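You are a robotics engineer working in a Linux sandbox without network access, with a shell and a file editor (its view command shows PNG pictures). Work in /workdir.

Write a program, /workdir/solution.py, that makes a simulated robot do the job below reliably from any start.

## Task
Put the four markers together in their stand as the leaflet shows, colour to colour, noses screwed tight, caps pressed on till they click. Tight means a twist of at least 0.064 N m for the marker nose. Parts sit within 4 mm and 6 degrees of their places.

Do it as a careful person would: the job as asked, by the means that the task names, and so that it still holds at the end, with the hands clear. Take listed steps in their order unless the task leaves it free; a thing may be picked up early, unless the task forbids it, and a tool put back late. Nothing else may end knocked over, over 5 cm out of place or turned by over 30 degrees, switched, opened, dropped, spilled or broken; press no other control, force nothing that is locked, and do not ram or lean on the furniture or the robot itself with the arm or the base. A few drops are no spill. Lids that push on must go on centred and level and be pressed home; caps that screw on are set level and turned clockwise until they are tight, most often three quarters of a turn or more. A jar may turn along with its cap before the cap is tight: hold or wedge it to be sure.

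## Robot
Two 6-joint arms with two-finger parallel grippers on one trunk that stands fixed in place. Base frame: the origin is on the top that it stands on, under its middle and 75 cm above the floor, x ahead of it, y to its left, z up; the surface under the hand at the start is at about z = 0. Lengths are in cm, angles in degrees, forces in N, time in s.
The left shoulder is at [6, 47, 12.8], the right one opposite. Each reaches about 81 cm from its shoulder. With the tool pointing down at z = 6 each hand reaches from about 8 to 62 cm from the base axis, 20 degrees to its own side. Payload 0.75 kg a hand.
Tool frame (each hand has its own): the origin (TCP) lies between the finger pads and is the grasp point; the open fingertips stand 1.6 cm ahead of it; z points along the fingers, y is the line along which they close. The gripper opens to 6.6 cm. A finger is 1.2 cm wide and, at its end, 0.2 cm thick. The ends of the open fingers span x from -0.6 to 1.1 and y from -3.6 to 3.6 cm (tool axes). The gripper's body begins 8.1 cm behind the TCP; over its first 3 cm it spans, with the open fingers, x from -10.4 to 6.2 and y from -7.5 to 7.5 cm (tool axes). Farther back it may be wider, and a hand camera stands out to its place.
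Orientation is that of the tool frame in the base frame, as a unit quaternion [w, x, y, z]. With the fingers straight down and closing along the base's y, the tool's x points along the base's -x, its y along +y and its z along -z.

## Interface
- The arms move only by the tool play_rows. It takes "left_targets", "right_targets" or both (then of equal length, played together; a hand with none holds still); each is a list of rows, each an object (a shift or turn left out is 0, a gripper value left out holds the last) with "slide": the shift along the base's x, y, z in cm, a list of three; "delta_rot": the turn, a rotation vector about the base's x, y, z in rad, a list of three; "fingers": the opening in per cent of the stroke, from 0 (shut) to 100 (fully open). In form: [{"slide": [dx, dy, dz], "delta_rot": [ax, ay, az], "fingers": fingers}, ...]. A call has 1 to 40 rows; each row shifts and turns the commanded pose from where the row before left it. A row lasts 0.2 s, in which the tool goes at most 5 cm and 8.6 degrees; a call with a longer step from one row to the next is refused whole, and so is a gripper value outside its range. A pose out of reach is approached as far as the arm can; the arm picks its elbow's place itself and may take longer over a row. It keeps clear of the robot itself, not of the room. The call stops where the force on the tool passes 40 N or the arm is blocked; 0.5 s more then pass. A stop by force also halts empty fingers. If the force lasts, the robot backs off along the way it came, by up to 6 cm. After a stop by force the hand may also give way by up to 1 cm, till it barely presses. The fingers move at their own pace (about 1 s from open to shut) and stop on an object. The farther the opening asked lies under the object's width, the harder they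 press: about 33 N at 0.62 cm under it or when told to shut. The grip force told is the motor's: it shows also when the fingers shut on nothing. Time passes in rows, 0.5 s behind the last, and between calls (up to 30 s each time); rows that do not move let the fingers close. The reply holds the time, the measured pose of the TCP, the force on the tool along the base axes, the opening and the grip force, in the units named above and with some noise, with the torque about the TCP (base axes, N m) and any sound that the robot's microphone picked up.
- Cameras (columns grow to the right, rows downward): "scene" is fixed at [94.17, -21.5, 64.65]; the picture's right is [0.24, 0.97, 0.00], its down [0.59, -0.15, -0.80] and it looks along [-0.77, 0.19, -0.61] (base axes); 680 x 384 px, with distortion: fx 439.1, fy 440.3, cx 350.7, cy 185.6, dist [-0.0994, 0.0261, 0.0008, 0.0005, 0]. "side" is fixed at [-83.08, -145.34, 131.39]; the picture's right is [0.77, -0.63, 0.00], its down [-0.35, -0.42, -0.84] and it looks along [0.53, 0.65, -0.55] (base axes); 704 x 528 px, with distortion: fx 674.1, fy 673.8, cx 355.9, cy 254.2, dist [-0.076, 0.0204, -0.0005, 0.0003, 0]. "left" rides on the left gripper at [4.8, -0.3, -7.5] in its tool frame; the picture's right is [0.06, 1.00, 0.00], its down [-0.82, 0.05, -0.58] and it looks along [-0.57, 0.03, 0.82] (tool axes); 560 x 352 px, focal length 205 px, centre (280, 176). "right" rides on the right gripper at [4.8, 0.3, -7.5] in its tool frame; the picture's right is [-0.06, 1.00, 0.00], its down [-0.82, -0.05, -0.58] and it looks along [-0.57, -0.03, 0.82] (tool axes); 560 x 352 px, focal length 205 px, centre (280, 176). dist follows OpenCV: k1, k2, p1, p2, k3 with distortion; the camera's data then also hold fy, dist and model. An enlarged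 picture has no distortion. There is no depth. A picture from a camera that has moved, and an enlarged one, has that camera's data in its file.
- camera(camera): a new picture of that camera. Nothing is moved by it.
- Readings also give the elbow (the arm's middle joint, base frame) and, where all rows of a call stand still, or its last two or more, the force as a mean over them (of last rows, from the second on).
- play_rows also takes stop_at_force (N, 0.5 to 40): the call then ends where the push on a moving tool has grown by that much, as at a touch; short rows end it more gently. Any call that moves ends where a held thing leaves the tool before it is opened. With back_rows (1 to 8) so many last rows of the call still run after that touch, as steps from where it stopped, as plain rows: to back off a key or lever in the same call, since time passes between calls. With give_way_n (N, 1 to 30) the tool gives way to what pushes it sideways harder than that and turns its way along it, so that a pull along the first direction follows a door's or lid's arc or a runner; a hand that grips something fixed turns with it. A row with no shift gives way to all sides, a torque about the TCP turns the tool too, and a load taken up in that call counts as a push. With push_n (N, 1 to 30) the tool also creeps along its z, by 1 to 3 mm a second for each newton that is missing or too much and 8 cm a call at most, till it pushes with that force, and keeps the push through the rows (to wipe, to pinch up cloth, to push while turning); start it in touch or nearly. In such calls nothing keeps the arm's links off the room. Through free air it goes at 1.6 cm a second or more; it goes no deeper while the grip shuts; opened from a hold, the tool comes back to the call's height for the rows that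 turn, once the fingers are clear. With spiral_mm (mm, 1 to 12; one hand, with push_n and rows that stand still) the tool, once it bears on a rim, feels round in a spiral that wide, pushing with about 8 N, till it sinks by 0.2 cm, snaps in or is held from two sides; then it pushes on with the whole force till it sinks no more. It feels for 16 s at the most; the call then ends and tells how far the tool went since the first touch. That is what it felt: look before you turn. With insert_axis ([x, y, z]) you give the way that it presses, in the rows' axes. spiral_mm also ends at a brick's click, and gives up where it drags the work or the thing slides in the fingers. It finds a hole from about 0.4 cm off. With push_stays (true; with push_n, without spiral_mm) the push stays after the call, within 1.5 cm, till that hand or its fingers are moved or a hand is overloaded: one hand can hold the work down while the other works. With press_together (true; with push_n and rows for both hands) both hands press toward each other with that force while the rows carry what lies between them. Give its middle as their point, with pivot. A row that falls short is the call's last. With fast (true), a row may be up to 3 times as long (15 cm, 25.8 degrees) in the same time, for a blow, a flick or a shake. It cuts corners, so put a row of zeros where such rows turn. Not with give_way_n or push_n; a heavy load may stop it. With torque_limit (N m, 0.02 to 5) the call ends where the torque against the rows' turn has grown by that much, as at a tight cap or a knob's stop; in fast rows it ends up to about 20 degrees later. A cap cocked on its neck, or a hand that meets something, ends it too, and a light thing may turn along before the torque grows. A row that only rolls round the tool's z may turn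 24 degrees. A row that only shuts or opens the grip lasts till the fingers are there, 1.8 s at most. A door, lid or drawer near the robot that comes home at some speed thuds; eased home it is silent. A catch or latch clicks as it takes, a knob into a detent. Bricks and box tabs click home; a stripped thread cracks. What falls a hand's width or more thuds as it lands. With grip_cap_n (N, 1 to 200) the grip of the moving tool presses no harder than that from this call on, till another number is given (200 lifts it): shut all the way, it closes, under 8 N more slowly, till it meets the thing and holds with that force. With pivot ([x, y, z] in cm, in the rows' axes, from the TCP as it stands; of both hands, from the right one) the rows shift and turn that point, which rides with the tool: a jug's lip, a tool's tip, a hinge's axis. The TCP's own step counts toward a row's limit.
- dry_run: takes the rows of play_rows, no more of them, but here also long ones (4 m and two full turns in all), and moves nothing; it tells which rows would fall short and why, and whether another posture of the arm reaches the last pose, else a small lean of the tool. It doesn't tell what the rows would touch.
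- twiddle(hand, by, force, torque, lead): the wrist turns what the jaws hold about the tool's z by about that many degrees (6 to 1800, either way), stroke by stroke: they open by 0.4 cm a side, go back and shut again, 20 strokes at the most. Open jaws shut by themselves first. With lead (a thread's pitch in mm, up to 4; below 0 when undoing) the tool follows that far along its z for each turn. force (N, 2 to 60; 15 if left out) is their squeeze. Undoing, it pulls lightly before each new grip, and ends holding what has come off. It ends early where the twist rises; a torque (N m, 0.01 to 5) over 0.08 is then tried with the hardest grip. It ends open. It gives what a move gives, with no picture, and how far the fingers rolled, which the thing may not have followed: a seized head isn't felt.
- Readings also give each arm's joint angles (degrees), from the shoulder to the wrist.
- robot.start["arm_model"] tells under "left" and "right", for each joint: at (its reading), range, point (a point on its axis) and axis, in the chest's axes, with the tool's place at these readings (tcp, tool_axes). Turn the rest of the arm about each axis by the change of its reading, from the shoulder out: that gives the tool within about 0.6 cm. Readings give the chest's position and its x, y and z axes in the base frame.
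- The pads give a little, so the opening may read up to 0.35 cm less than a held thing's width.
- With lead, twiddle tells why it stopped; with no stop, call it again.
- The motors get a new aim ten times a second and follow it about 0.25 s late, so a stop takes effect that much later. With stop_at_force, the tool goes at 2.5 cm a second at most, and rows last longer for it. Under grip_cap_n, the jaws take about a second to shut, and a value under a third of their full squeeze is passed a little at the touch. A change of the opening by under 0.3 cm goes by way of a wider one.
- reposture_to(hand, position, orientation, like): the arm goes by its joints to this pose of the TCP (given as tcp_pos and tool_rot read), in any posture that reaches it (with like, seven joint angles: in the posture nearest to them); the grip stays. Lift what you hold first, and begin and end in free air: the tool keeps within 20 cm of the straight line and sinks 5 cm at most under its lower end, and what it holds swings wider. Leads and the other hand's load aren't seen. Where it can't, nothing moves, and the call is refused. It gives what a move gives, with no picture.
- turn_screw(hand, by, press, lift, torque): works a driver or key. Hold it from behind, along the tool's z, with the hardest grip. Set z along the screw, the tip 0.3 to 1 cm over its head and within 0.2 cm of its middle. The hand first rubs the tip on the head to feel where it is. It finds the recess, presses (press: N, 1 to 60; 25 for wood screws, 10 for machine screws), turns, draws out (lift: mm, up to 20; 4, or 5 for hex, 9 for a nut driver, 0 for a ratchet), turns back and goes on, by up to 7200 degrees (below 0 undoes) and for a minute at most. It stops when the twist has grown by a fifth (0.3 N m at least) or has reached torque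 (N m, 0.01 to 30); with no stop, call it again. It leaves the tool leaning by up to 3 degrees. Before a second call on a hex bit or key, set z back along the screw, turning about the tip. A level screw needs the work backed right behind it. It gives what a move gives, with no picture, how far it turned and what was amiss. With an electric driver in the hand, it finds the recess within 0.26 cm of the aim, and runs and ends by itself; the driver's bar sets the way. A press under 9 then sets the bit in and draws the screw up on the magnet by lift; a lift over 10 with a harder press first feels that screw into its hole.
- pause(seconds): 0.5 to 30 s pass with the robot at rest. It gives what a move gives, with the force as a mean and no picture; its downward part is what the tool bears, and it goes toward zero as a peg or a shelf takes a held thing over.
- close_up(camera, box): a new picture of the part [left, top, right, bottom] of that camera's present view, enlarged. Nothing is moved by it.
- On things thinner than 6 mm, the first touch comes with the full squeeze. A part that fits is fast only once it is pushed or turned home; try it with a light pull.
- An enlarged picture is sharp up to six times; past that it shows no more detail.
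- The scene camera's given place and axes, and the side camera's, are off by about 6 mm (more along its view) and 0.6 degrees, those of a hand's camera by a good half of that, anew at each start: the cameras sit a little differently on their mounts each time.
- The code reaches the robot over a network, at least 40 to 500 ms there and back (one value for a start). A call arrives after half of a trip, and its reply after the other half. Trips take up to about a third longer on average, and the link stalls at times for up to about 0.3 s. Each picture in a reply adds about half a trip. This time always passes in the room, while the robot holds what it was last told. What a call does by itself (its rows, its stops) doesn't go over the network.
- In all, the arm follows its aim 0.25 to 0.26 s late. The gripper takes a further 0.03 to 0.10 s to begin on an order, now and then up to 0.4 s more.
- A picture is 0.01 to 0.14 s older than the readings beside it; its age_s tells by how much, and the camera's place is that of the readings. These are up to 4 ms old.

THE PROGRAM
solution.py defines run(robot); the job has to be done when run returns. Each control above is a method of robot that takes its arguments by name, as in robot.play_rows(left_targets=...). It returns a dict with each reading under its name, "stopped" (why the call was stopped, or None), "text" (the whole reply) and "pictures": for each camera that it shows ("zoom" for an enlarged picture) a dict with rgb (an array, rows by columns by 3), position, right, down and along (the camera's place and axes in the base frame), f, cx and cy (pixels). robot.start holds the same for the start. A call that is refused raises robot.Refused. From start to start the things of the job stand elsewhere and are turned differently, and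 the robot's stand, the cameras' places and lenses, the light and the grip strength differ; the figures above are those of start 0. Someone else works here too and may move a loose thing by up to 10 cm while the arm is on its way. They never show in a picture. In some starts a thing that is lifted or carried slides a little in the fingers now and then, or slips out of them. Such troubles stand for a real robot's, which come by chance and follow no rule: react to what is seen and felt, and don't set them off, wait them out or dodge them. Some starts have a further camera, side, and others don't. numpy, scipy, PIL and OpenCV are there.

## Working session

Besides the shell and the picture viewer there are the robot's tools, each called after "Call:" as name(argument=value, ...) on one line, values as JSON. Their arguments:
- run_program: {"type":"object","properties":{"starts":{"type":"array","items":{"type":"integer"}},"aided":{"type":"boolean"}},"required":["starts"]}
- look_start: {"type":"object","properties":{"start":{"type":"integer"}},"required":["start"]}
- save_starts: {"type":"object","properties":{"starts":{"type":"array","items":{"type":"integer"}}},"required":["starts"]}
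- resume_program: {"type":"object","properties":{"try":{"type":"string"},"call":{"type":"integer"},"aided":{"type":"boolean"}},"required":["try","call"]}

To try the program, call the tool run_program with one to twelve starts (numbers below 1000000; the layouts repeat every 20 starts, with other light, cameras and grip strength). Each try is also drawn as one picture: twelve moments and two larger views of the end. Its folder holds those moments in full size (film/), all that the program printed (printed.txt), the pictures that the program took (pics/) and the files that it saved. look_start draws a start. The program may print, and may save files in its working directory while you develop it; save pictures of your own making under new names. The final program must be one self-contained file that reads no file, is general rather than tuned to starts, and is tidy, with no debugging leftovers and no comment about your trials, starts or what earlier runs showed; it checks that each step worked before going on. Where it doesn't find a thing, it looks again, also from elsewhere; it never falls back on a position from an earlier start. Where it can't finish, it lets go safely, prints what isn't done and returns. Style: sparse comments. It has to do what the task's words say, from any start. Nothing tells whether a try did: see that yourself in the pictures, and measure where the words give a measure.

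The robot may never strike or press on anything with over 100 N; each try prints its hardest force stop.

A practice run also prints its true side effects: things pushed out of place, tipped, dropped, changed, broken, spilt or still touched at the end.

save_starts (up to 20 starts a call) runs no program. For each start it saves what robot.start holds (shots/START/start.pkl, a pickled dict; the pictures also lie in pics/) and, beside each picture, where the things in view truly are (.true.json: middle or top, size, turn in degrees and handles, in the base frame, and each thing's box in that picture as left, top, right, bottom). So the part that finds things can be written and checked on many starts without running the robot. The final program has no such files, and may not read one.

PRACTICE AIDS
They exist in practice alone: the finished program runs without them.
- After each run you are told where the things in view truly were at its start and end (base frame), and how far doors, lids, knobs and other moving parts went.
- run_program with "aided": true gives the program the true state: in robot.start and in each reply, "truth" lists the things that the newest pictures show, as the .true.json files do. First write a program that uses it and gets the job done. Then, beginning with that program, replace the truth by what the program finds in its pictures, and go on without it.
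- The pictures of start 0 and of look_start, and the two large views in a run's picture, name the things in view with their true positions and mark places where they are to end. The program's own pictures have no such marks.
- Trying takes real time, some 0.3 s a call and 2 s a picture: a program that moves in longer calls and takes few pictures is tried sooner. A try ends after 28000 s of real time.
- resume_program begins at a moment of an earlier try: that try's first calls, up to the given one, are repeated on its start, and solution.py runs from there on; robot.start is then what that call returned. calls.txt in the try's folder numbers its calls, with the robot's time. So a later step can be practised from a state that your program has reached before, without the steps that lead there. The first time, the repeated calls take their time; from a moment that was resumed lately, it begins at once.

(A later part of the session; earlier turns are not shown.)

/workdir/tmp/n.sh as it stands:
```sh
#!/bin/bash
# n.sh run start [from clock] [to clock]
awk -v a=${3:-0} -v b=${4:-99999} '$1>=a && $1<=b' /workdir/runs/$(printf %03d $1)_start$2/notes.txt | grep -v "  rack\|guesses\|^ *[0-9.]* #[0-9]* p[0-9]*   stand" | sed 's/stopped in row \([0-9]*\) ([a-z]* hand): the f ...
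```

View /workdir/start0/pics/000_scene.png

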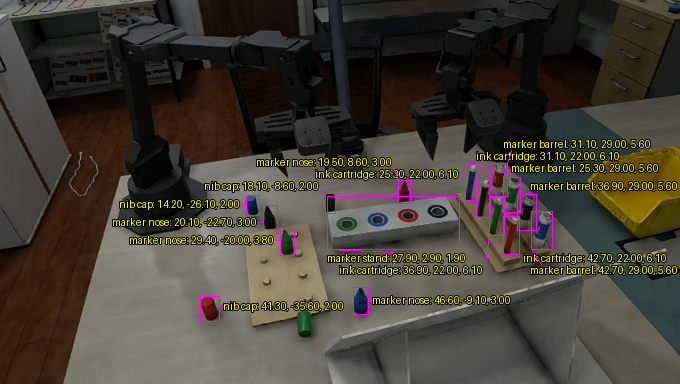

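```bash
cd /workdir; tmp/n.sh 22 314 | awk '/pick black nose/{f=1} f' | grep -v "stroke\|over \|enter" | head -64 | cut -c1-200
```

```text
 520.0 #373 p107 pick black nose [ 15.54 -13.69 1.07] right lean 66 spin 0
 526.6 #375 p108 sight black nose [ 0.65 -0.49 -0.03] [-0.95 -0.1 -0.31] share 0.83 agree 0.96
 531.5 #378 p108 at grip [0.09 0.02 0.02]
 534.4 #380 p108 insert black nose [29.49 15.68 10.25] spin 120
 553.9 #385 p110 align [0.48 0.98 0.89 0.71] agree 0.94 slid [-0.04 0.04 -0.16] tilt [ 1.31 -0.73] miss [-0.18 0.24 5.54] tool [-0.05 0.12 0.05]
 556.6 #388 p112 align [0.41 0.92 0.75 0.5 ] agree 1.00 slid [-0.01 0.01 -0.02] tilt [ 0.19 -0.67] miss [-0.12 -0.23 1.88] tool [-0.13 -0.13 0.26]
 580.4 #412 p114 align [0.3 0.98 0.63 0.09] agree 1.00 slid [-1.4 -0.07 0.45] tilt [-1.87 -2.1 ] miss [ 0.09 -0.13 1.09] tool [-0.08 -0.56 -0.24]
 580.4 #412 p114 TROUBLE the black nose is not in the fingers as it should be
 614.2 #433 p121 stand [20.11 13.34 3.7 ] -164.6200601634529 0.9971671388101983
 614.2 #433 p121 stock [49.87 9.54 0.7 ] [array([33.6, 30.4, 0. ]), array([ 33.6, -16. , 0. ])] [('nose', 'blue'), ('cap', 'blue')] [('black barrel', [29.8, 15.4, 5.5]), ('red barrel', [23.4
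 639.7 #447 p128 stand [20.11 13.34 3.7 ] -164.66843921493856 0.997427652733119
 639.7 #447 p128 stock [49.87 9.54 0.7 ] [array([33.6, 30.4, 0. ]), array([ 33.6, -16. , 0. ])] [('cap', 'blue')] [('black barrel', [29.8, 15.4, 5.5]), ('red barrel', [23.5, 13.6, 5.5]), ('g
 666.9 #461 p135 stand [20.11 13.35 3.7 ] -164.71169975563572 0.9977961432506887
 666.9 #461 p135 stock [49.84 9.55 0.7 ] [array([33.6, 30.4, 0. ]), array([ 33.6, -16.4, 0. ])] [] [('black barrel', [29.8, 15.4, 5.5]), ('red barrel', [23.5, 13.6, 5.5]), ('green barrel', [
 666.9 #461 p135 insert black nose [29.82 15.38 10.25] spin 105
 683.3 #466 p137 align [0.33 0.98 0.89 0.76] agree 0.83 slid [ 0.15 -0.01 0.89] tilt [-7.64 6.71] miss [0.35 0.82 4.95] tool [0.01 0.02 0.04]
 683.3 #466 p137 TROUBLE the black nose is not in the fingers as it should be
 715.0 #486 p144 stand [20.09 13.36 3.7 ] -164.63339711625775 0.9985815602836879
 715.0 #486 p144 stock [49.81 9.55 0.7 ] [array([33.6, 30.4, 0. ]), array([ 33.6, -16. , 0. ])] [('nose', 'blue'), ('cap', 'blue')] [('black barrel', [29.8, 15.4, 5.5]), ('red barrel', [23.4
 740.5 #500 p151 stand [20.1 13.36 3.7 ] -164.62910278318114 0.9992492492492493
 740.5 #500 p151 stock [49.82 9.55 0.7 ] [array([33.6, 30. , 0. ]), array([ 33.2, -16. , 0. ])] [] [('black barrel', [29.8, 15.4, 5.5]), ('red barrel', [23.4, 13.7, 5.5]), ('green barrel', [
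 740.5 #500 p151 insert black nose [29.8 15.41 10.25] spin 105
 758.2 #505 p153 align [0.36 0.99 0.9 0.81] agree 0.87 slid [-0.47 0.07 1.08] tilt [-2.43 -1.98] miss [0.11 1.04 5.52] tool [ 0.02 -0. 0.07]
 762.6 #509 p155 align [0.35 0.99 0.9 0.52] agree 1.00 slid [-0.77 0.04 0.81] tilt [-2.54 4.26] miss [-0.28 0.25 1.75] tool [ 0.02 -0.61 -0.02]
 762.6 #509 p155 TROUBLE the black nose is not in the fingers as it should be
 765.5 #511 p155 put down black nose [ 12. -10. 1.07] [ 0.95 0. -0.31]
 777.6 #514 p155 sink short -0.07 None False [0.3, 0.9, 1.2]
 826.2 #547 p168 stand [20.11 13.35 3.7 ] -164.5793697685738 0.996832101372756
 826.2 #547 p168 stock [49.64 9.62 0.7 ] [array([33.6, 30.4, 0. ]), array([ 33.2, -16.4, 0. ])] [] [('black barrel', [29.8, 15.4, 5.5]), ('red barrel', [23.5, 13.7, 5.5]), ('green barrel', [
 826.2 #547 p168 pick red nose [44.21 12.4 3. ] left lean 0 spin 210
 838.1 #549 p169 sight red nose [ 0.21 -0.22 0.01] [-0.01 -0. 1. ] share 0.86 agree 1.00
 845.3 #553 p169 at grip [ 0.05 -0.1 -0.04]
 847.6 #555 p169 insert red nose [23.46 13.65 10.25] spin 225
 855.8 #560 p171 align [0.77 1. 0.79 0.87] agree 0.99 slid [ 0.03 0.03 -0.15] tilt [0.54 0.35] miss [ 0.33 -0.03 5.49] tool [-0.15 0.28 -0.07]
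 858.8 #563 p173 align [0.74 0.9 0.81 0.78] agree 0.99 slid [0. 0. 0.02] tilt [-0.25 -0.51] miss [-0.06 0.03 1.4 ] tool [-0.13 0.26 -0.03]
 868.3 #573 p175 align [0.83 0.89 0.76 0. ] agree 0.94 slid [ 0.02 -0.02 -0.02] tilt [-0.15 -0.49] miss [-0.01 -0.05 -0.2 ] tool [-0.11 0.25 -0.02]
 872.1 #576 p176 inspect red nose [0.09 0.03 0.62] [0.21 0. ] merit 0.81 agree 1.00
 872.1 #576 p176 screw red nose left lean 0 87.82668354878068 -212.17331645121934
 876.0 #578 p177 sight red nose [ 0. 0.13 -0.01] share 0.87
 880.0 #580 p177 at grip [ 0.07 0.05 -0.08]
 991.0 #640 p178 inspect red nose [ 0.09 0.02 -0.05] [0.06 0.21] merit 0.82 agree 0.99
 991.0 #640 p178 pick green nose [23.31 0.17 3. ] left lean 0 spin 180
1000.2 #643 p179 sight green nose [-0.01 -0.05 0. ] [-0. -0. 1.] share 0.78 agree 0.97
1004.2 #645 p179 at grip [ 0.01 -0.09 -0.02]
1006.5 #647 p179 insert green nose [10.73 10.01 10.25] spin 285
1016.2 #652 p181 align [0.54 0.72 0.48 0.56] agree 0.95 slid [ 0.07 0.03 -0.43] tilt [-1.25 3.03] miss [ 0.09 -0.15 5.79] tool [-0.13 -0.16 0. ]
1019.1 #655 p183 align [0.48 0.68 0.39 0.24] agree 0.97 slid [-0.03 0.01 0.09] tilt [-0.16 -0.44] miss [-0.06 0.14 1.49] tool [-0.04 -0.16 -0.05]
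1025.4 #662 p185 align [0.52 0.64 0.44 0. ] agree 0.93 slid [-0.04 -0. 0.04] tilt [-0.64 1.17] miss [-0.12 0. -0.06] tool [-0.08 -0.14 -0.05]
1028.9 #666 p187 align [0.53 0.64 0.42 0.48] agree 0.96 slid [-0.03 0.01 -0.04] tilt [-0.6 1.4] miss [-0.11 -0.01 1.53] tool [ 0.01 -0.14 -0.03]
1041.1 #679 p189 align [0.51 0.65 0.4 0. ] agree 0.88 slid [-0.01 -0. -0.01] tilt [-0.55 1.47] miss [-0.07 -0.02 -0.01] tool [-0.08 -0.15 -0.07]
1052.3 #684 p191 align [0.7 0.99 0.5 0.67] agree 0.96 slid [-0.11 0.01 0.26] tilt [ 0.19 -1.27] miss [-0.03 -0.15 1.05] tool [ 0.26 0.01 -0.03]
1064.0 #696 p193 align [0.81 0.99 0.73 0. ] agree 0.90 slid [ 0.01 0.01 -0.14] tilt [-0.46 0.2 ] miss [-0.02 -0.09 -0.21] tool [ 0.24 -0.05 -0.12]
1067.3 #699 p194 inspect green nose [0.04 0.04 0.52] [ 0.06 -0.11] merit 0.75 agree 0.98
1067.3 #699 p194 screw green nose left lean 0 68.00403869975399 -231.995961300246
1077.2 #702 p195 sight green nose [-0.03 0.04 0. ] share 0.84
1084.2 #706 p195 at grip [ 0.1 -0.07 0.05]
1194.0 #765 p196 inspect green nose [-0. -0.04 0. ] [0.05 0.12] merit 0.83 agree 0.94
1194.0 #765 p196 pick blue nose [ 48.95 -31.82 3. ] right lean 28 spin 135
1199.7 #767 p197 sight blue nose [-0.19 0.89 0.02] [-0. 0.01 1. ] share 0.78 agree 1.00
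1203.8 #769 p197 at grip [ 0.08 0.16 -0.04]
1206.1 #771 p197 insert blue nose [17.19 12.27 10.25] spin 90
1225.1 #777 p199 align [0.86 1. 0.8 0.81] agree 0.99 slid [ 0.11 0.01 -0.51] tilt [-0.57 -1.92] miss [ 0.44 -0.26 5.87] tool [ 0.15 -0.08 0.02]
1229.4 #781 p201 align [0.82 1. 0.87 0.9 ] agree 0.99 slid [ 0.02 0. -0.01] tilt [0.15 1.57] miss [-0.04 0.03 1.6 ] tool [ 0.17 -0.04 -0.04]
1236.8 #789 p203 align [0.79 1. 0.88 0. ] agree 0.98 slid [ 0. 0. -0.] tilt [0.4 1.04] miss [ 0.01 0.03 -0.25] tool [ 0.13 -0.07 -0.11]
```

```bash
cd /workdir; tmp/n.sh 22 317 | grep -B8 -A22 TROUBLE | cut -c1-200;  tmp/n.sh 22 311 | grep "inspect.*cartridge"
```

```text
1256.3 #742 p146 stroke 8 300 of 300 False w 2.42 [-0.08 0.01 -0.14] [-0.1, -2.5, 5.9] 
1268.5 #749 p146 stroke 16 22 of 80 True w 2.42 [-0.02 0.43 0.08] [-1.2, -1.8, 1.9] stopped in row 5 (right hand): the torque grew by the amount
1278.5 #756 p146 stroke 16 16 of 80 True w 2.45 [0.05 0.15 0.01] [-0.5, -1.4, 0.7] stopped in row 4 (right hand): the torque grew by the amount
1292.9 #763 p146 stroke 16 70 of 70 False w 2.38 [ 0.26 0.41 -0.33] [0.8, -3.4, 18.9] 
1307.4 #770 p146 stroke 16 69 of 70 False w 2.42 [0.2 0.44 0.3 ] [2.1, -0.5, 18.1] 
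1314.1 #775 p147 inspect green nose [-0.08 -0. -0.01] [ 0.02 -0.18] merit 0.82 agree 0.96
1314.1 #775 p147 pick black cap [ 57.2 -32.4 2. ] right lean 0 spin 285
1320.0 #777 p148 sight black cap [ 0.18 0.09 -0. ] [-0. -0. 1.] share 0.26 agree 0.97
1320.0 #777 p148 TROUBLE the black cap is not where it was
1371.8 #811 p161 stand [29.06 -4.68 3.7 ] 159.42153052836534 0.9296685529506872
1371.8 #811 p161 stock [54.52 0.75 0.7 ] [array([39.6, 20.4, 0. ]), array([ 38.8, -26. , 0. ])] [] [('black barrel', [38.1, -8.7, 5.5]), ('red barrel', [31.9, -6.4, 5.5]), ('blue barrel', [2
1371.8 #811 p161 pick black cap [ 57.26 -32.36 2. ] right lean 0 spin 285
1381.1 #813 p162 sight black cap [-0.05 -0.05 -0.02] [-0. 0.02 1. ] share 0.72 agree 0.97
1390.2 #819 p162 at grip [0.03 0.03 0.11]
1392.8 #821 p162 insert black cap [38.12 -8.72 15.42] spin 285
1402.0 #826 p164 align [0.82 0.99 0.83 0. 0.82] agree 0.96 slid [-0.05 -0. 0.09] tilt [-0.14 1.07] miss [ 0.36 -0.25 2.64] tool [0.13 0.17 0.06]
1405.0 #829 p166 align [0.83 1. 0.82 0. 0.83] agree 0.96 slid [ 0.02 -0.01 0.01] tilt [-0.02 -0.52] miss [-0.01 0.08 1.49] tool [0.15 0.12 0.06]
1408.8 #832 p166 over [ 0.26 0.3 -3.87]
1411.1 #833 p166 enter [0.05 0.1 3.79] None [3.7, 4.4, 1.9]
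1416.8 #834 p166 ! ['heard: snap'] STOP21
1416.8 #834 p166 sink short 0.25 STOP21 True [3.9, 5.1, 6.8]
1419.1 #835 p166 press 9 True
1421.4 #838 p167 inspect black cap [0.05 0.13 0.07] [0.07 0.26] merit 0.87 agree 0.96
1421.4 #838 p167 pick red cap [ 26.93 -23.43 2.8 ] right lean 0 spin 330
1425.6 #840 p168 sight red cap [-0.06 -0.04 -0.02] [-0.01 0. 1. ] share 0.81 agree 0.96
1432.5 #844 p168 at grip [ 0.07 -0.04 0.01]
1435.0 #846 p168 insert red cap [32.04 -6.36 15.42] spin 120
1450.9 #852 p170 align [0.81 1. 0.94 0. 0.84] agree 1.00 slid [-0.05 -0.03 0.08] tilt [-1.21 0.45] miss [0.26 0.27 2.94] tool [0.01 0.2 0.04]
1455.6 #856 p172 align [0.79 1. 0.9 0. 0.83] agree 1.00 slid [ 0.01 -0. -0.01] tilt [-0.21 -0.13] miss [-0.02 0.08 1.44] tool [-0.03 0.17 0.03]
1460.4 #860 p172 over [-0.59 -0.21 -2.39]
1462.5 #861 p172 enter [0.01 0.23 5.61] None [4.4, 5.5, 0.9]
 404.3 #266 p55 inspect black cartridge [-0.03 0.01 0.01] [-0.15 0.06] merit 0.94 agree 0.00
 445.7 #294 p61 inspect red cartridge [-0.03 0.02 0. ] [-0.23 0.1 ] merit 0.94 agree 0.00
 497.1 #331 p67 inspect blue cartridge [-0.04 0.03 0.01] [-0.23 0.17] merit 0.94 agree 0.00
 541.5 #361 p73 inspect green cartridge [-0.02 0.03 0. ] [-0.13 0.17] merit 0.94 agree 0.00
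```

```bash
cd /workdir; tmp/n.sh 22 314 553 582 | cut -c1-200; cd tmp; timeout 100 python3 lg.py 22:314 109 111 113 110 112 114 g2
```

```text
 553.9 #385 p110 align [0.48 0.98 0.89 0.71] agree 0.94 slid [-0.04 0.04 -0.16] tilt [ 1.31 -0.73] miss [-0.18 0.24 5.54] tool [-0.05 0.12 0.05]
 556.6 #388 p112 align [0.41 0.92 0.75 0.5 ] agree 1.00 slid [-0.01 0.01 -0.02] tilt [ 0.19 -0.67] miss [-0.12 -0.23 1.88] tool [-0.13 -0.13 0.26]
 561.6 #393 p112 over [ -0.26 -2.22 -17.9 ]
 564.5 #396 p112 over [-2.97 0.32 -4.13]
 565.9 #397 p112 over [-1.96 1.11 -4.03]
 568.7 #400 p112 over [-0.88 1.4 -4.15]
 573.1 #405 p112 over [-1.8 0.18 -4.19]
 574.5 #406 p112 over [-1.6 0.79 -4.06]
 575.5 #407 p112 enter [-2.7 0.92 -4.48] STOP2 [-1.2, -2.0, 0.4]
 578.0 #408 p112 enter [-3.94 0.22 -4.29] STOP9 [-0.6, -2.3, 2.7]
 579.2 #409 p112 enter [-3.64 0.8 -4.7 ] STOP3 [-0.7, 0.1, 0.4]
 580.4 #412 p114 align [0.3 0.98 0.63 0.09] agree 1.00 slid [-1.4 -0.07 0.45] tilt [-1.87 -2.1 ] miss [ 0.09 -0.13 1.09] tool [-0.08 -0.56 -0.24]
 580.4 #412 p114 TROUBLE the black nose is not in the fingers as it should be
```

View /workdir/tmp/m.png

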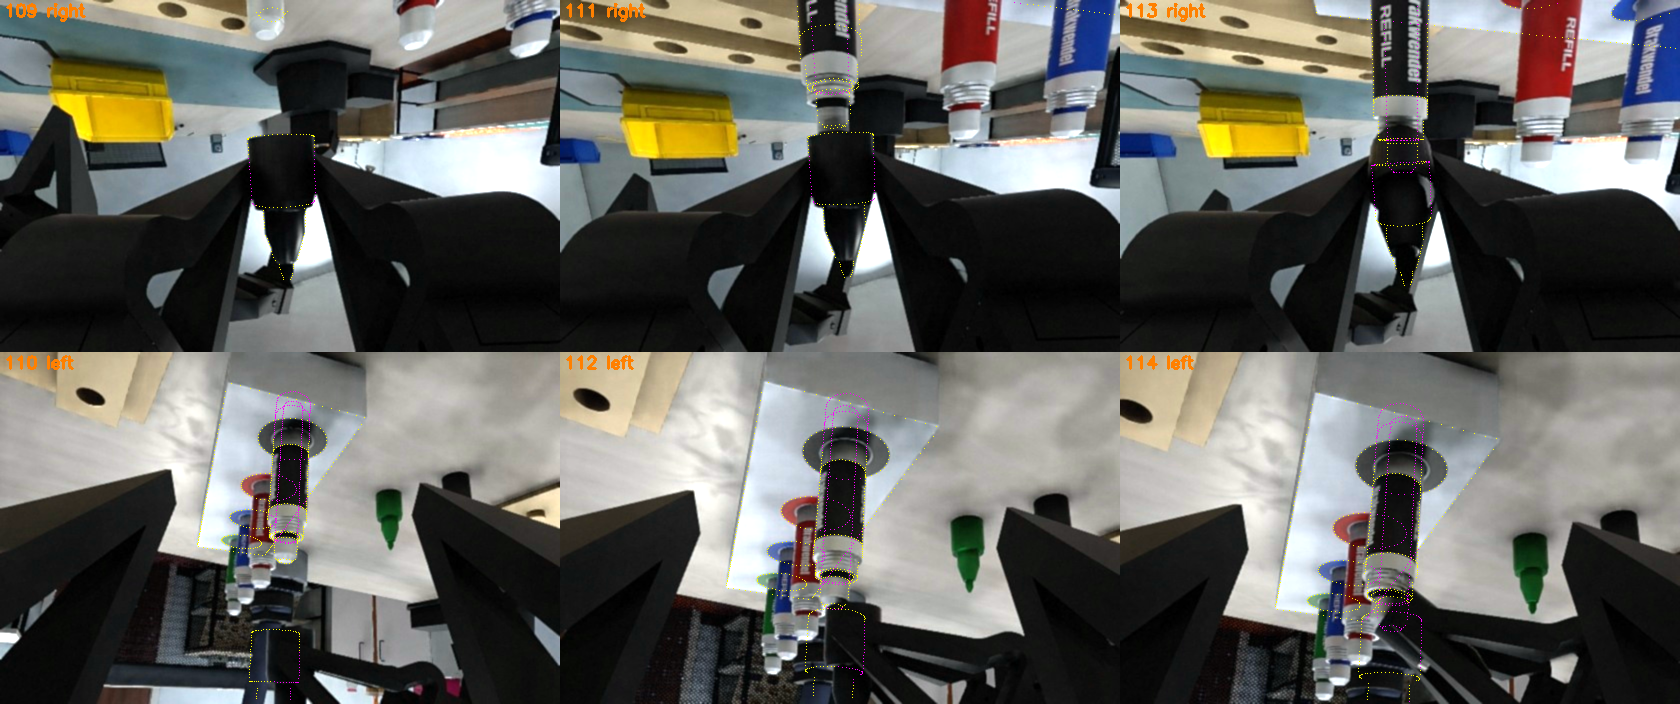

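```bash
cd /workdir; python3 - <<'E'
import re,glob,collections
D=collections.defaultdict(list)
for f in sorted(glob.glob('runs/018*/notes.txt')+glob.glob('runs/022*/notes.txt')):
    kind=None
    for l in open(f):
        m=re.search(r' insert (\w+) (\w+)',l)
        if m: kind=m.group(2);col=m.group(1);n=0
        m=re.search(r'align \[([^]]*)\]',l)
        if m:
            v=[float(x) for x in m.group(1).split()];n+=1
            if n<=2:
                D[kind].append(v)
                if v[0]<0.62 or v[1]<0.85 or (len(v)>2 and v[2]<0.65): print(f[5:18],col,kind,l.split()[2],v)
import numpy as np
for k,v in D.items():
    print(k,len(v),[np.percentile([x[i] for x in v],[5,25,50]).round(2).tolist() for i in range(min(3,min(map(len,v))))])
E
cd tmp; timeout 100 python3 lg.py 22:314 180 182 190 181 183 191 g2
```

```text
018_start200/ red cartridge p65 [0.92, 1.0, 0.63]
018_start202/ black cartridge p48 [0.94, 0.98, 0.58]
018_start205/ blue cartridge p60 [0.86, 0.99, 0.63]
018_start205/ green cartridge p66 [0.86, 0.99, 0.64]
018_start205/ red cap p290 [0.87, 0.91, 0.63, 0.0, 0.76]
018_start205/ red cap p292 [0.86, 0.93, 0.62, 0.0, 0.79]
018_start207/ blue cartridge p143 [0.96, 0.96, 0.64]
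018_start207/ blue cartridge p185 [0.99, 0.99, 0.46]
022_start314/ black nose p110 [0.48, 0.98, 0.89, 0.71]
022_start314/ black nose p112 [0.41, 0.92, 0.75, 0.5]
022_start314/ black nose p137 [0.33, 0.98, 0.89, 0.76]
022_start314/ black nose p153 [0.36, 0.99, 0.9, 0.81]
022_start314/ black nose p155 [0.35, 0.99, 0.9, 0.52]
022_start314/ green nose p181 [0.54, 0.72, 0.48, 0.56]
022_start314/ green nose p183 [0.48, 0.68, 0.39, 0.24]
022_start314/ black nose p209 [0.6, 0.99, 0.84, 0.71]
022_start314/ blue cap p248 [0.82, 0.83, 1.0, 0.0, 0.73]
022_start314/ blue cap p250 [0.75, 0.8, 1.0, 0.0, 0.55]
022_start317/ black cartridge p88 [0.96, 0.82, 0.83]
barrel 80 [[0.78, 0.82, 0.84], [0.88, 0.92, 0.95]]
cartridge 86 [[0.86, 0.91, 0.94], [0.91, 0.96, 0.99], [0.64, 0.77, 0.83]]
nose 85 [[0.48, 0.79, 0.81], [0.91, 0.98, 0.99], [0.75, 0.8, 0.84]]
cap 74 [[0.76, 0.85, 0.88], [0.91, 0.98, 1.0], [0.77, 0.85, 0.89]]
```

View /workdir/tmp/m.png

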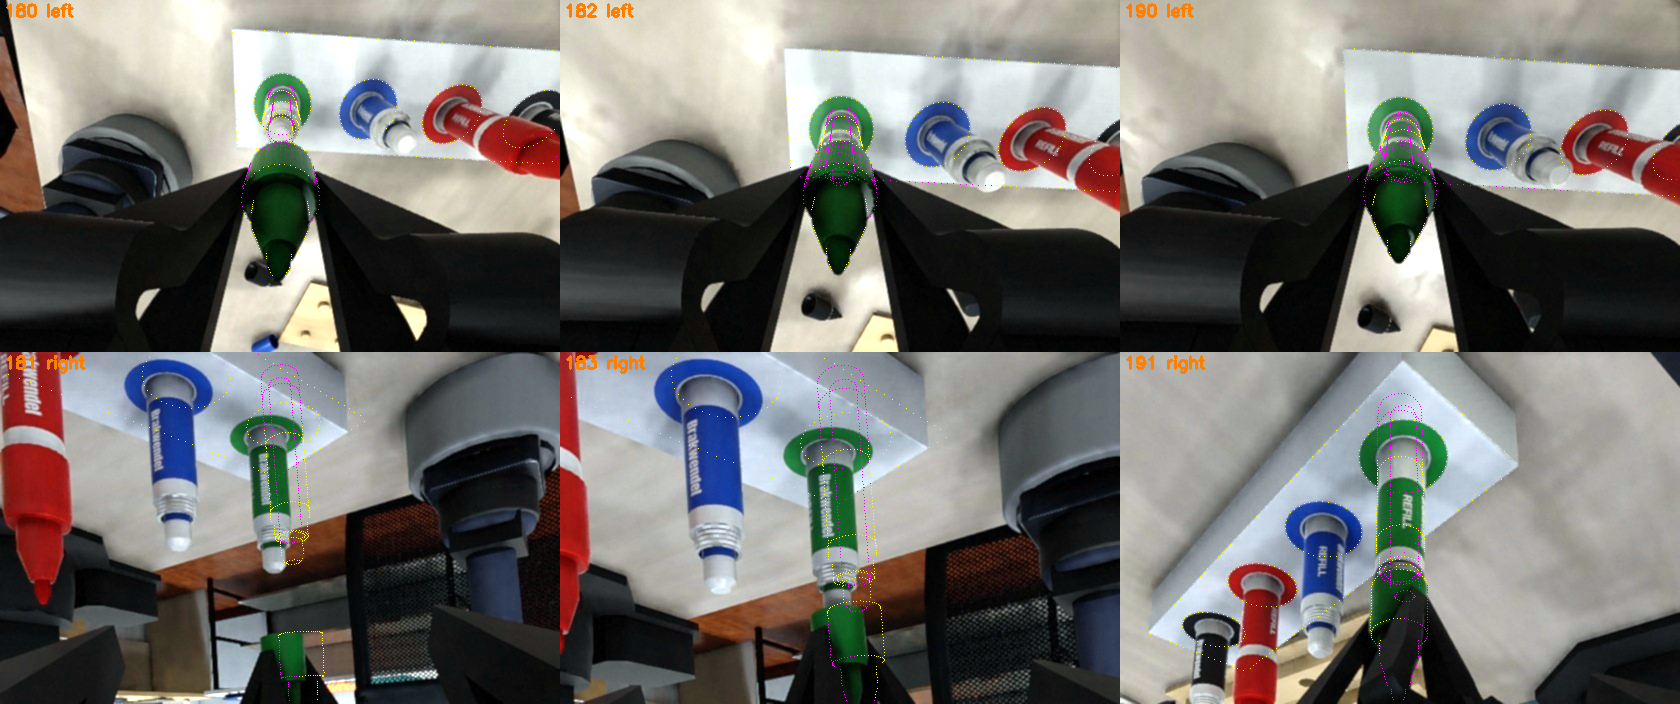

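```bash
cd /workdir; cat src/d_view.py src/e_fit.py; cat tmp/e1.py | head -40
```

```text
# ---------------------------------------------------------------- pictures

def tints(img):
    """How surely each pixel shows each of the COLOURS, in a picture divided by the table's colour."""
    top = np.maximum(np.maximum(img[..., 0], img[..., 1]), img[..., 2])
    low = np.minimum(np.minimum(img[..., 0], img[..., 1]), img[..., 2])
    second = img[..., 0] + img[..., 1] + img[..., 2] - top - low
    lead = ((top - second) / (top + 0.1))[..., None] * (img == top[..., None])
    colours = np.clip((lead - np.float32([0.14, 0.07, 0.13])) / 0.16, 0, 1)
    return np.dstack([colours, np.clip((0.58 - top) / 0.25, 0, 1) * (1 - np.minimum(colours.sum(-1), 1))])


class View:
    """A picture with its camera's pose and lens, and the robot's bodies as they stood in it."""

    def __init__(self, picture, arms, camera):
        self.camera, self.arm = camera, arms.get(camera)
        self.img = cv2.GaussianBlur(picture["rgb"].astype(np.float32), (0, 0), 0.6)
        self.size = np.array(self.img.shape[1::-1])
        self.f = np.array([picture["f"], picture.get("fy", picture["f"])], float)
        self.centre = np.array([picture["cx"], picture["cy"]]) - 0.5
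        self.dist = np.array(picture["dist"], float) if picture.get("dist") is not None else None
        self.C, self.R = np.array(picture["position"], float), camera_axes(picture)
        self.others = [(arm, arm.q, arm.width) for arm in arms.values() if arm is not self.arm]
        arm = self.arm
        if arm:
            self.q, self.width = arm.q.copy(), arm.width
            R, weight = self.R @ arm.eye_axes.T, np.array([1, 1, 1, 60, 60, 60.0])
            for _ in range(2):
                p0, R0 = arm.chain.forward(self.q)
                J = arm.chain.jacobian(self.q) * weight[:, None]
                miss = np.r_[self.C - arm.eye_shift - R @ arm.eye - p0, rotvec(R @ R0.T)] * weight
                self.q += np.linalg.solve(J.T @ J + np.eye(6), J.T @ miss)
        self.update()

    def update(self):
        self.screens = [Balls(arm.balls(q, width)) for arm, q, width in self.others]
        if self.arm:
            self.C, self.R = self.arm.camera_pose(self.q)
            p, R = self.arm.pose(self.q)
            self.grasp = (p - self.C) @ self.R, self.R.T @ R

    @property
    def tool(self):
        return self.C + self.R @ self.grasp[0], self.R @ self.grasp[1]

    def project(self, X):
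        Y = (np.asarray(X) - self.C) @ self.R
        u = Y[..., :2] / np.maximum(Y[..., 2:], 1e-3)
        if self.dist is not None:
            k1, k2, p1, p2, k3 = self.dist
            x, y = u[..., 0], u[..., 1]
            r = np.minimum(x * x + y * y, 1.5)
            g = 1 + r * (k1 + r * (k2 + r * k3))
            u = np.stack([x * g + 2 * p1 * x * y + p2 * (r + 2 * x * x), y * g + p1 * (r + 2 * y * y) + 2 * p2 * x * y], -1)
        return u * self.f + self.centre

    def rays(self, uv):
        u = (np.asarray(uv, float) - self.centre) / self.f
        if self.dist is not None:
            u = cv2.undistortPoints(u.reshape(-1, 1, 2), np.eye(3), self.dist).reshape(u.shape)
        return unit(np.concatenate([u, np.ones_like(u[..., :1])], -1) @ self.R.T)

    def inside(self, uv, margin=2):
        return np.all((uv >= margin) & (uv <= self.size - 1 - margin), -1)

    def sample(self, uv, img=None):
        img = self.img if img is None else img
        flat = np.asarray(uv, np.float32).reshape(-1, 2)
        pad = np.zeros((-len(flat) % 1024 + 1024, 2), np.float32)
        out = cv2.remap(img, np.vstack([flat, pad]).reshape(-1, 1024, 2), None, cv2.INTER_LINEAR, borderMode=cv2.BORDER_REPLICATE)
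        return out.reshape((-1,) + img.shape[2:])[:len(flat)].reshape(uv.shape[:-1] + img.shape[2:])

    def behind_fingers(self, P):
        p, R = self.tool
        eye, d = (self.C - p) @ R, unit(P - self.C) @ R
        hit = np.zeros(len(P), bool)
        for x in (-2.5, -1.5, -0.6, 0.0, 0.5, 1.0, 1.5, 2.1, 2.8):
            t = (x - eye[0]) / np.minimum(d[:, 0], -1e-3)
            inner, back = np.abs(eye[1] + t * d[:, 1]) - self.width / 2, 1.8 - eye[2] - t * d[:, 2]
            hit |= ((back > 0) & (x > -0.1 - 0.48 * back) & (x < 1.05 + 0.3 * back)
                    & (inner > -0.15) & (inner < 0.5 + 0.6 * back))
        return hit

    def sees(self, P, things=(), margin=3):
        """Which points lie in the picture and behind neither the robot nor the things."""
        seen = self.inside(self.project(P), margin)
        if self.arm:
            seen[seen] = ~self.behind_fingers(P[seen])
        for thing in self.screens + list(things):
            seen[seen] = ~thing.blocks(self.C, P[seen])
        return seen

    def cover(self, P):
        """The pixels inside the hull of the points."""
        mask = np.zeros(self.img.shape[:2], np.uint8)
        if np.all((P - self.C) @ self.R[:, 2] > 1):
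            cv2.fillConvexPoly(mask, cv2.convexHull(np.round(self.project(P)).astype(np.int32)), 1)
        return mask > 0


# ---------------------------------------------------------------- fitting outlines to pictures

def stiffness(shift, turn, frame=np.eye(3), lever=np.zeros(3)):
    """Information matrix of a pose from its spreads (cm, degrees) along the axes of frame, at lever from its origin."""
    W = np.zeros((6, 6))
    W[:3, :3] = frame @ np.diag(np.broadcast_to(shift, 3) ** -2.0) @ frame.T
    W[3:, 3:] = frame @ np.diag((np.broadcast_to(turn, 3) * DEG) ** -2.0) @ frame.T
    M = np.eye(6)
    M[:3, 3:] = np.cross(np.eye(3), lever).T
    return M.T @ W @ M


ON_TABLE = stiffness([1, 1, 1e-3], [1e-3, 1e-3, 2])


def find_edges(view, uv, normal, step, reach):
    """Offsets along the normals to the likeliest edges, their strengths and the sign of their step in brightness."""
    s = np.arange(-reach - 1.5, reach + 1.6, 0.5)
    side = normal[:, ::-1] * [1, -1]
    line = uv[:, None] + s[None, :, None] * normal[:, None]
    v = sum(view.sample(line + k * side[:, None]) for k in (-1, 0, 1)) / 3
    d = v[:, 2:] - v[:, :-2]
    grey = d.mean(-1)
    g = np.sqrt(grey ** 2 + 3 * ((d - grey[..., None]) ** 2).mean(-1))
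    dark = v.min(-1)
    wrong = step[:, None] * (dark[:, 2:] - dark[:, :-2]) < 0
    s = s[1:-1]
    peak = np.zeros(g.shape, bool)
    peak[:, 1:-1] = (g[:, 1:-1] >= g[:, :-2]) & (g[:, 1:-1] >= g[:, 2:])
    score = np.sqrt(g) * np.exp(-0.5 * (s / (0.8 * reach)) ** 2) * peak * ~wrong
    i, j = np.arange(len(uv)), np.clip(score.argmax(1), 1, len(s) - 2)
    a, b, c = g[i, j - 1], g[i, j], g[i, j + 1]
    offset = s[j] + np.clip(0.25 * (a - c) / np.minimum(a - 2 * b + c, -1e-6), -0.25, 0.25)
    return offset, np.where(score[i, j] > 0, b, 0), np.sign(grey[i, j])


def refine(views, bodies, reaches, others=()):
    """Fits cameras and bodies, each given as (thing, stiffness or None to hold it), to the edges in the views.

    Returns the share of each body's outline that was matched, its count of points and the information matrix."""
    things = [(b, W, "o") for b, W in bodies] + [(v, W, "C") for v, W in views]
    n = 6 * len(things) + len(views)
    prior = np.eye(n) * 1e12
    for k, (_, W, _) in enumerate(things):
        if W is not None:
            prior[6 * k:6 * k + 6, 6 * k:6 * k + 6] = W
    prior[-len(views):, -len(views):] = np.eye(len(views)) / 0.2 ** 2
    moved = np.zeros(n)
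    screens = [b for b, _ in bodies] + list(others)
    for reach in reaches:
        A, y, strength, owner = [np.zeros((0, n))], [np.zeros(0)], [np.zeros(0)], [np.zeros(0, int)]
        for j, (view, _) in enumerate(views):
            for k, (body, _) in enumerate(bodies):
                outline = body.outline(view.C)
                keep = view.sees(outline[0], [s for s in screens if s is not body])
                if not keep.any():
                    continue
                P, T, N, step = (a[keep] for a in outline)
                uv = view.project(P)
                D = np.stack([view.project(P + 1e-3 * e) - uv for e in np.eye(3)], -1) / 1e-3
                normal = unit(np.einsum("nij,nj->ni", D, T))[:, ::-1] * [1, -1]
                normal *= np.where(np.einsum("ni,nij,nj->n", normal, D, N) < 0, -1, 1)[:, None]
                offset, g, sign = find_edges(view, uv, normal, step, reach)
                G = np.einsum("ni,nij->nj", normal, D)
                J = np.zeros((len(P), n))
                c = 6 * (len(bodies) + j)
                J[:, 6 * k:6 * k + 6] = np.hstack([G, np.cross(P - body.o, G)])
                J[:, c:c + 6] = -np.hstack([G, np.cross(P - view.C, G)])
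                J[:, j - len(views)] = sign
                A.append(J)
                y.append(offset - sign * moved[j - len(views)])
                strength.append(g)
                owner.append(np.full(len(P), k))
        A, y, strength, owner = np.vstack(A), np.concatenate(y), np.concatenate(strength), np.concatenate(owner)
        trust = np.clip(strength / 6 - 0.2, 0, 1) / (0.25 * reach) ** 2
        x = np.zeros(n)
        for scale in (0.6, 0.4, 0.25, 0.2, 0.2):
            w = trust / (1 + ((y - A @ x) / (scale * reach)) ** 2) ** 2
            H = A.T @ (A * w[:, None])
            x = np.linalg.solve(H + prior, A.T @ (w * y) - prior @ moved)
        moved += x
        for k, (thing, W, name) in enumerate(things):
            if W is not None:
                setattr(thing, name, getattr(thing, name) + x[6 * k:6 * k + 3])
                thing.R = rot(x[6 * k + 3:6 * k + 6]) @ thing.R
    good = (np.abs(y - A @ x) < 0.4 * reaches[-1]) & (strength > 2.5)
    counts = [int((owner == k).sum()) for k in range(len(bodies))]
    return [float(good[owner == k].sum() / max(c, 1)) for k, c in enumerate(counts)], counts, H


def table_grid(step, z=0.0, low=(0, -54), high=(72, 50)):
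    x, y = np.meshgrid(np.arange(low[0], high[0], step), np.arange(low[1], high[1], step))
    return np.stack([x, y, np.full(x.shape, z)], -1)


def shifted(image, by):
    return cv2.warpAffine(image, np.float32([[1, 0, -by[0]], [0, 1, -by[1]]]), image.shape[::-1])


def find_stand(view, things=()):
    """The stand by its row of four rings, or None."""
    step = 0.25
    grid = table_grid(step, Stand.TOP, high=(62, 40))
    seen = view.sees(grid.reshape(-1, 3), things).reshape(grid.shape[:2]).astype(np.float32)
    light = np.log(view.sample(view.project(grid), view.img.min(-1)) + 10)
    ring = np.zeros_like(light)
    for d in circle(16) / step:
        rise = np.clip(shifted(light, 2.65 * d) - shifted(light, 1.8 * d), -0.25, 0.25) / 0.25
        ring += rise * shifted(seen, 2.65 * d) * shifted(seen, 1.8 * d) / 16
    best = 0.5, None, None
    for yaw in np.arange(0, np.pi, 1.5 * DEG):
        four = np.array([shifted(ring, (i - 1.5) * Stand.PITCH * level(yaw) / step) for i in range(4)])
        row = 0.7 * four.min(0) + 0.3 * four.mean(0)
        if row.max() > best[0]:
            best = row.max(), grid.reshape(-1, 3)[row.argmax()], yaw
    if best[1] is None:
        return None
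    stands = [Stand(best[1] - Stand.ASIDE * level(yaw + np.pi / 2), yaw) for yaw in (best[2], best[2] + np.pi)]
    scale = view.f[0] / norm(view.C - best[1])
    shares = [refine([(view, None)], [(s, stiffness([0.15, 0.15, 1e-3], [1e-3, 1e-3, 1]))],
                     [max(2, 0.3 * scale)] * 3, things)[0][0] for s in stands]
    return stands[int(np.argmax(shares))]


def sight_stand(view, stand, spread, things=()):
    """Finds the camera's pose against the stand; returns it with its information matrix, or None."""
    view = copy.copy(view)
    grid = np.arange(-spread, spread + 0.1, 1.0)
    turns = np.array(list(itertools.product(grid, grid, grid[::2] / 2))) * DEG
    P = np.array([stand.rings(1.8, 16), stand.rings(2.65, 16)]).reshape(2, -1, 3) - view.C
    uv = view.project(view.C + np.array([P @ rot(turn) for turn in turns]))
    ring, top = np.swapaxes(view.sample(uv, view.img.min(-1)), 0, 1)
    seen = view.inside(uv).all(1) & ((ring > 0.3 * np.percentile(ring, 75)) | (ring < top))
    contrast = (np.clip((top - ring) / (ring + top + 20), -0.2, 0.2) * seen).sum(1)
    view.R = rot(turns[np.argmax(contrast - 3 * np.linalg.norm(turns, axis=1))]) @ view.R
    share, count, H = refine([(view, stiffness(1.5, 4))], [(stand, None)], (6, 5, 4, 3, 2, 2, 2), things)
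    if share[0] < 0.6 or share[0] * count[0] < 100:
        return None
    H = H[6:, 6:]
    H = H[:6, :6] - np.outer(H[:6, 6], H[:6, 6]) / (H[6, 6] + 25)
    cover = np.linalg.inv(H + stiffness(3, 8)) + np.diag([0.015] * 3 + [0.04 * DEG] * 3) ** 2
    return view, (view.C - stand.o) @ stand.R, stand.R.T @ view.R, np.linalg.inv(np.linalg.cholesky(cover))


def calibrate(arms, stand, sightings):
    """Joint offsets, camera mounts and the stand's pose that best explain the sightings of the stand."""
    spread = np.r_[np.array([2, 2, 2, 4, 3, 2]) * DEG, [0.3] * 3, [0.35 * DEG] * 3, np.array([0.01, 0.4, 0.4, 0.4, 0.6, 0.01]) * DEG]
    spread = np.r_[spread, spread, 3, 3, 5 * DEG]
    centre = np.r_[np.zeros(36), stand.o[:2], heading(stand.R[:, 0])]
    x = np.r_[arms["left"].cal, arms["right"].cal, centre[36:]]

    def misses(x, sighting):
        view, C, R, root = sighting
        k = 18 * SIDES.index(view.camera)
        at, axes = view.arm.camera_pose(view.q, x[k:k + 18])
        turn = rot_z(x[38])
        return root @ np.r_[turn @ C + [x[36], x[37], stand.TOP] - at, rotvec(turn @ R @ axes.T)]

    for scale in (1e3, 30, 10, 4, 4):
        H, b = np.diag(spread ** -2.0), (centre - x) / spread ** 2
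        for sighting in sightings:
            r = misses(x, sighting)
            J = np.zeros((6, 39))
            k = 18 * SIDES.index(sighting[0].camera)
            for i in list(range(k, k + 18)) + [36, 37, 38]:
                J[:, i] = (misses(x + 1e-5 * np.eye(39)[i], sighting) - r) / 1e-5
            w = 1 / (1 + (norm(r) / scale) ** 2)
            H, b = H + w * J.T @ J, b - w * J.T @ r
        x = x + np.linalg.solve(H, b)
    arms["left"].cal, arms["right"].cal = x[:18], x[18:36]
    stand.o, stand.R = np.array([x[36], x[37], stand.TOP]), rot_z(x[38])
    return [norm(misses(x, sighting)) for sighting in sightings]
from lg import *
import re
def note(*a): OUT.append(' '.join(map(str,a)))
import dev; dev.note=note
def tr(j,v,k):
    try: return j.match_fitted(v,j.seat(Part(*k)))
    except Trouble: return None
for r in sys.argv[1:]:
    start,log=load(r);L=open('/workdir/runs/%03d_start%s/notes.txt'%(int(r.split(':')[0]),r.split(':')[1])).read().split('\n')
    for l in L:
        m=re.search(r' p(\d+)  inspect (\w+) (\w+) ',l)
        if not m: continue
        i=int(m[1]);key=(m[3],m[2]);e=log[i];j=state(start,e);v=view(j,e);OUT=[]
        j.fitted.discard(key);j.parts.pop(key,None);j.square_up()
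        j.follow_stand([v],[j.seat(Part(*key))]);OUT=[]
        seen=tr(j,v,key);o=OUT[-1][9:];a=''
        if key[0]!='cap' and seen:
            j.parts[key]=seen;j.fitted.add(key);nk=(KINDS[KINDS.index(key[0])+1],key[1])
            if tr(j,v,nk): a+='FALSE '+OUT[-1]
        if key[0]=='barrel' and seen:
            j.parts.pop(key);j.fitted.discard(key)
            for c in COLOURS:
                if ('barrel',c) not in j.fitted and c!=key[1] and tr(j,v,('barrel',c)): a+='FALSE '+OUT[-1]
        print(r,i,re.sub(' +',' ',o),a)
```

```bash
cd /workdir/tmp; timeout 100 python3 lg.py 22:317 148 162 22:311 113 127 22:314 208 209 g2; cd ..; cat runs/018*/notes.txt runs/022*/notes.txt | grep " sight " | grep agree | awk '{print $(NF-2), $NF, $5, $6}' | sort -n | head -12 | tr '\n' ';'
```

```text
0.20 0.88 black cartridge;0.26 0.97 black cap;0.50 1.00 red cap;0.62 0.99 green cap;0.62 1.00 blue nose;0.63 1.00 red cap;0.65 0.99 black cap;0.68 0.97 green cap;0.69 0.96 black nose;0.70 0.92 black nose;0.70 1.00 blue cap;0.72 0.97 black cap;
```

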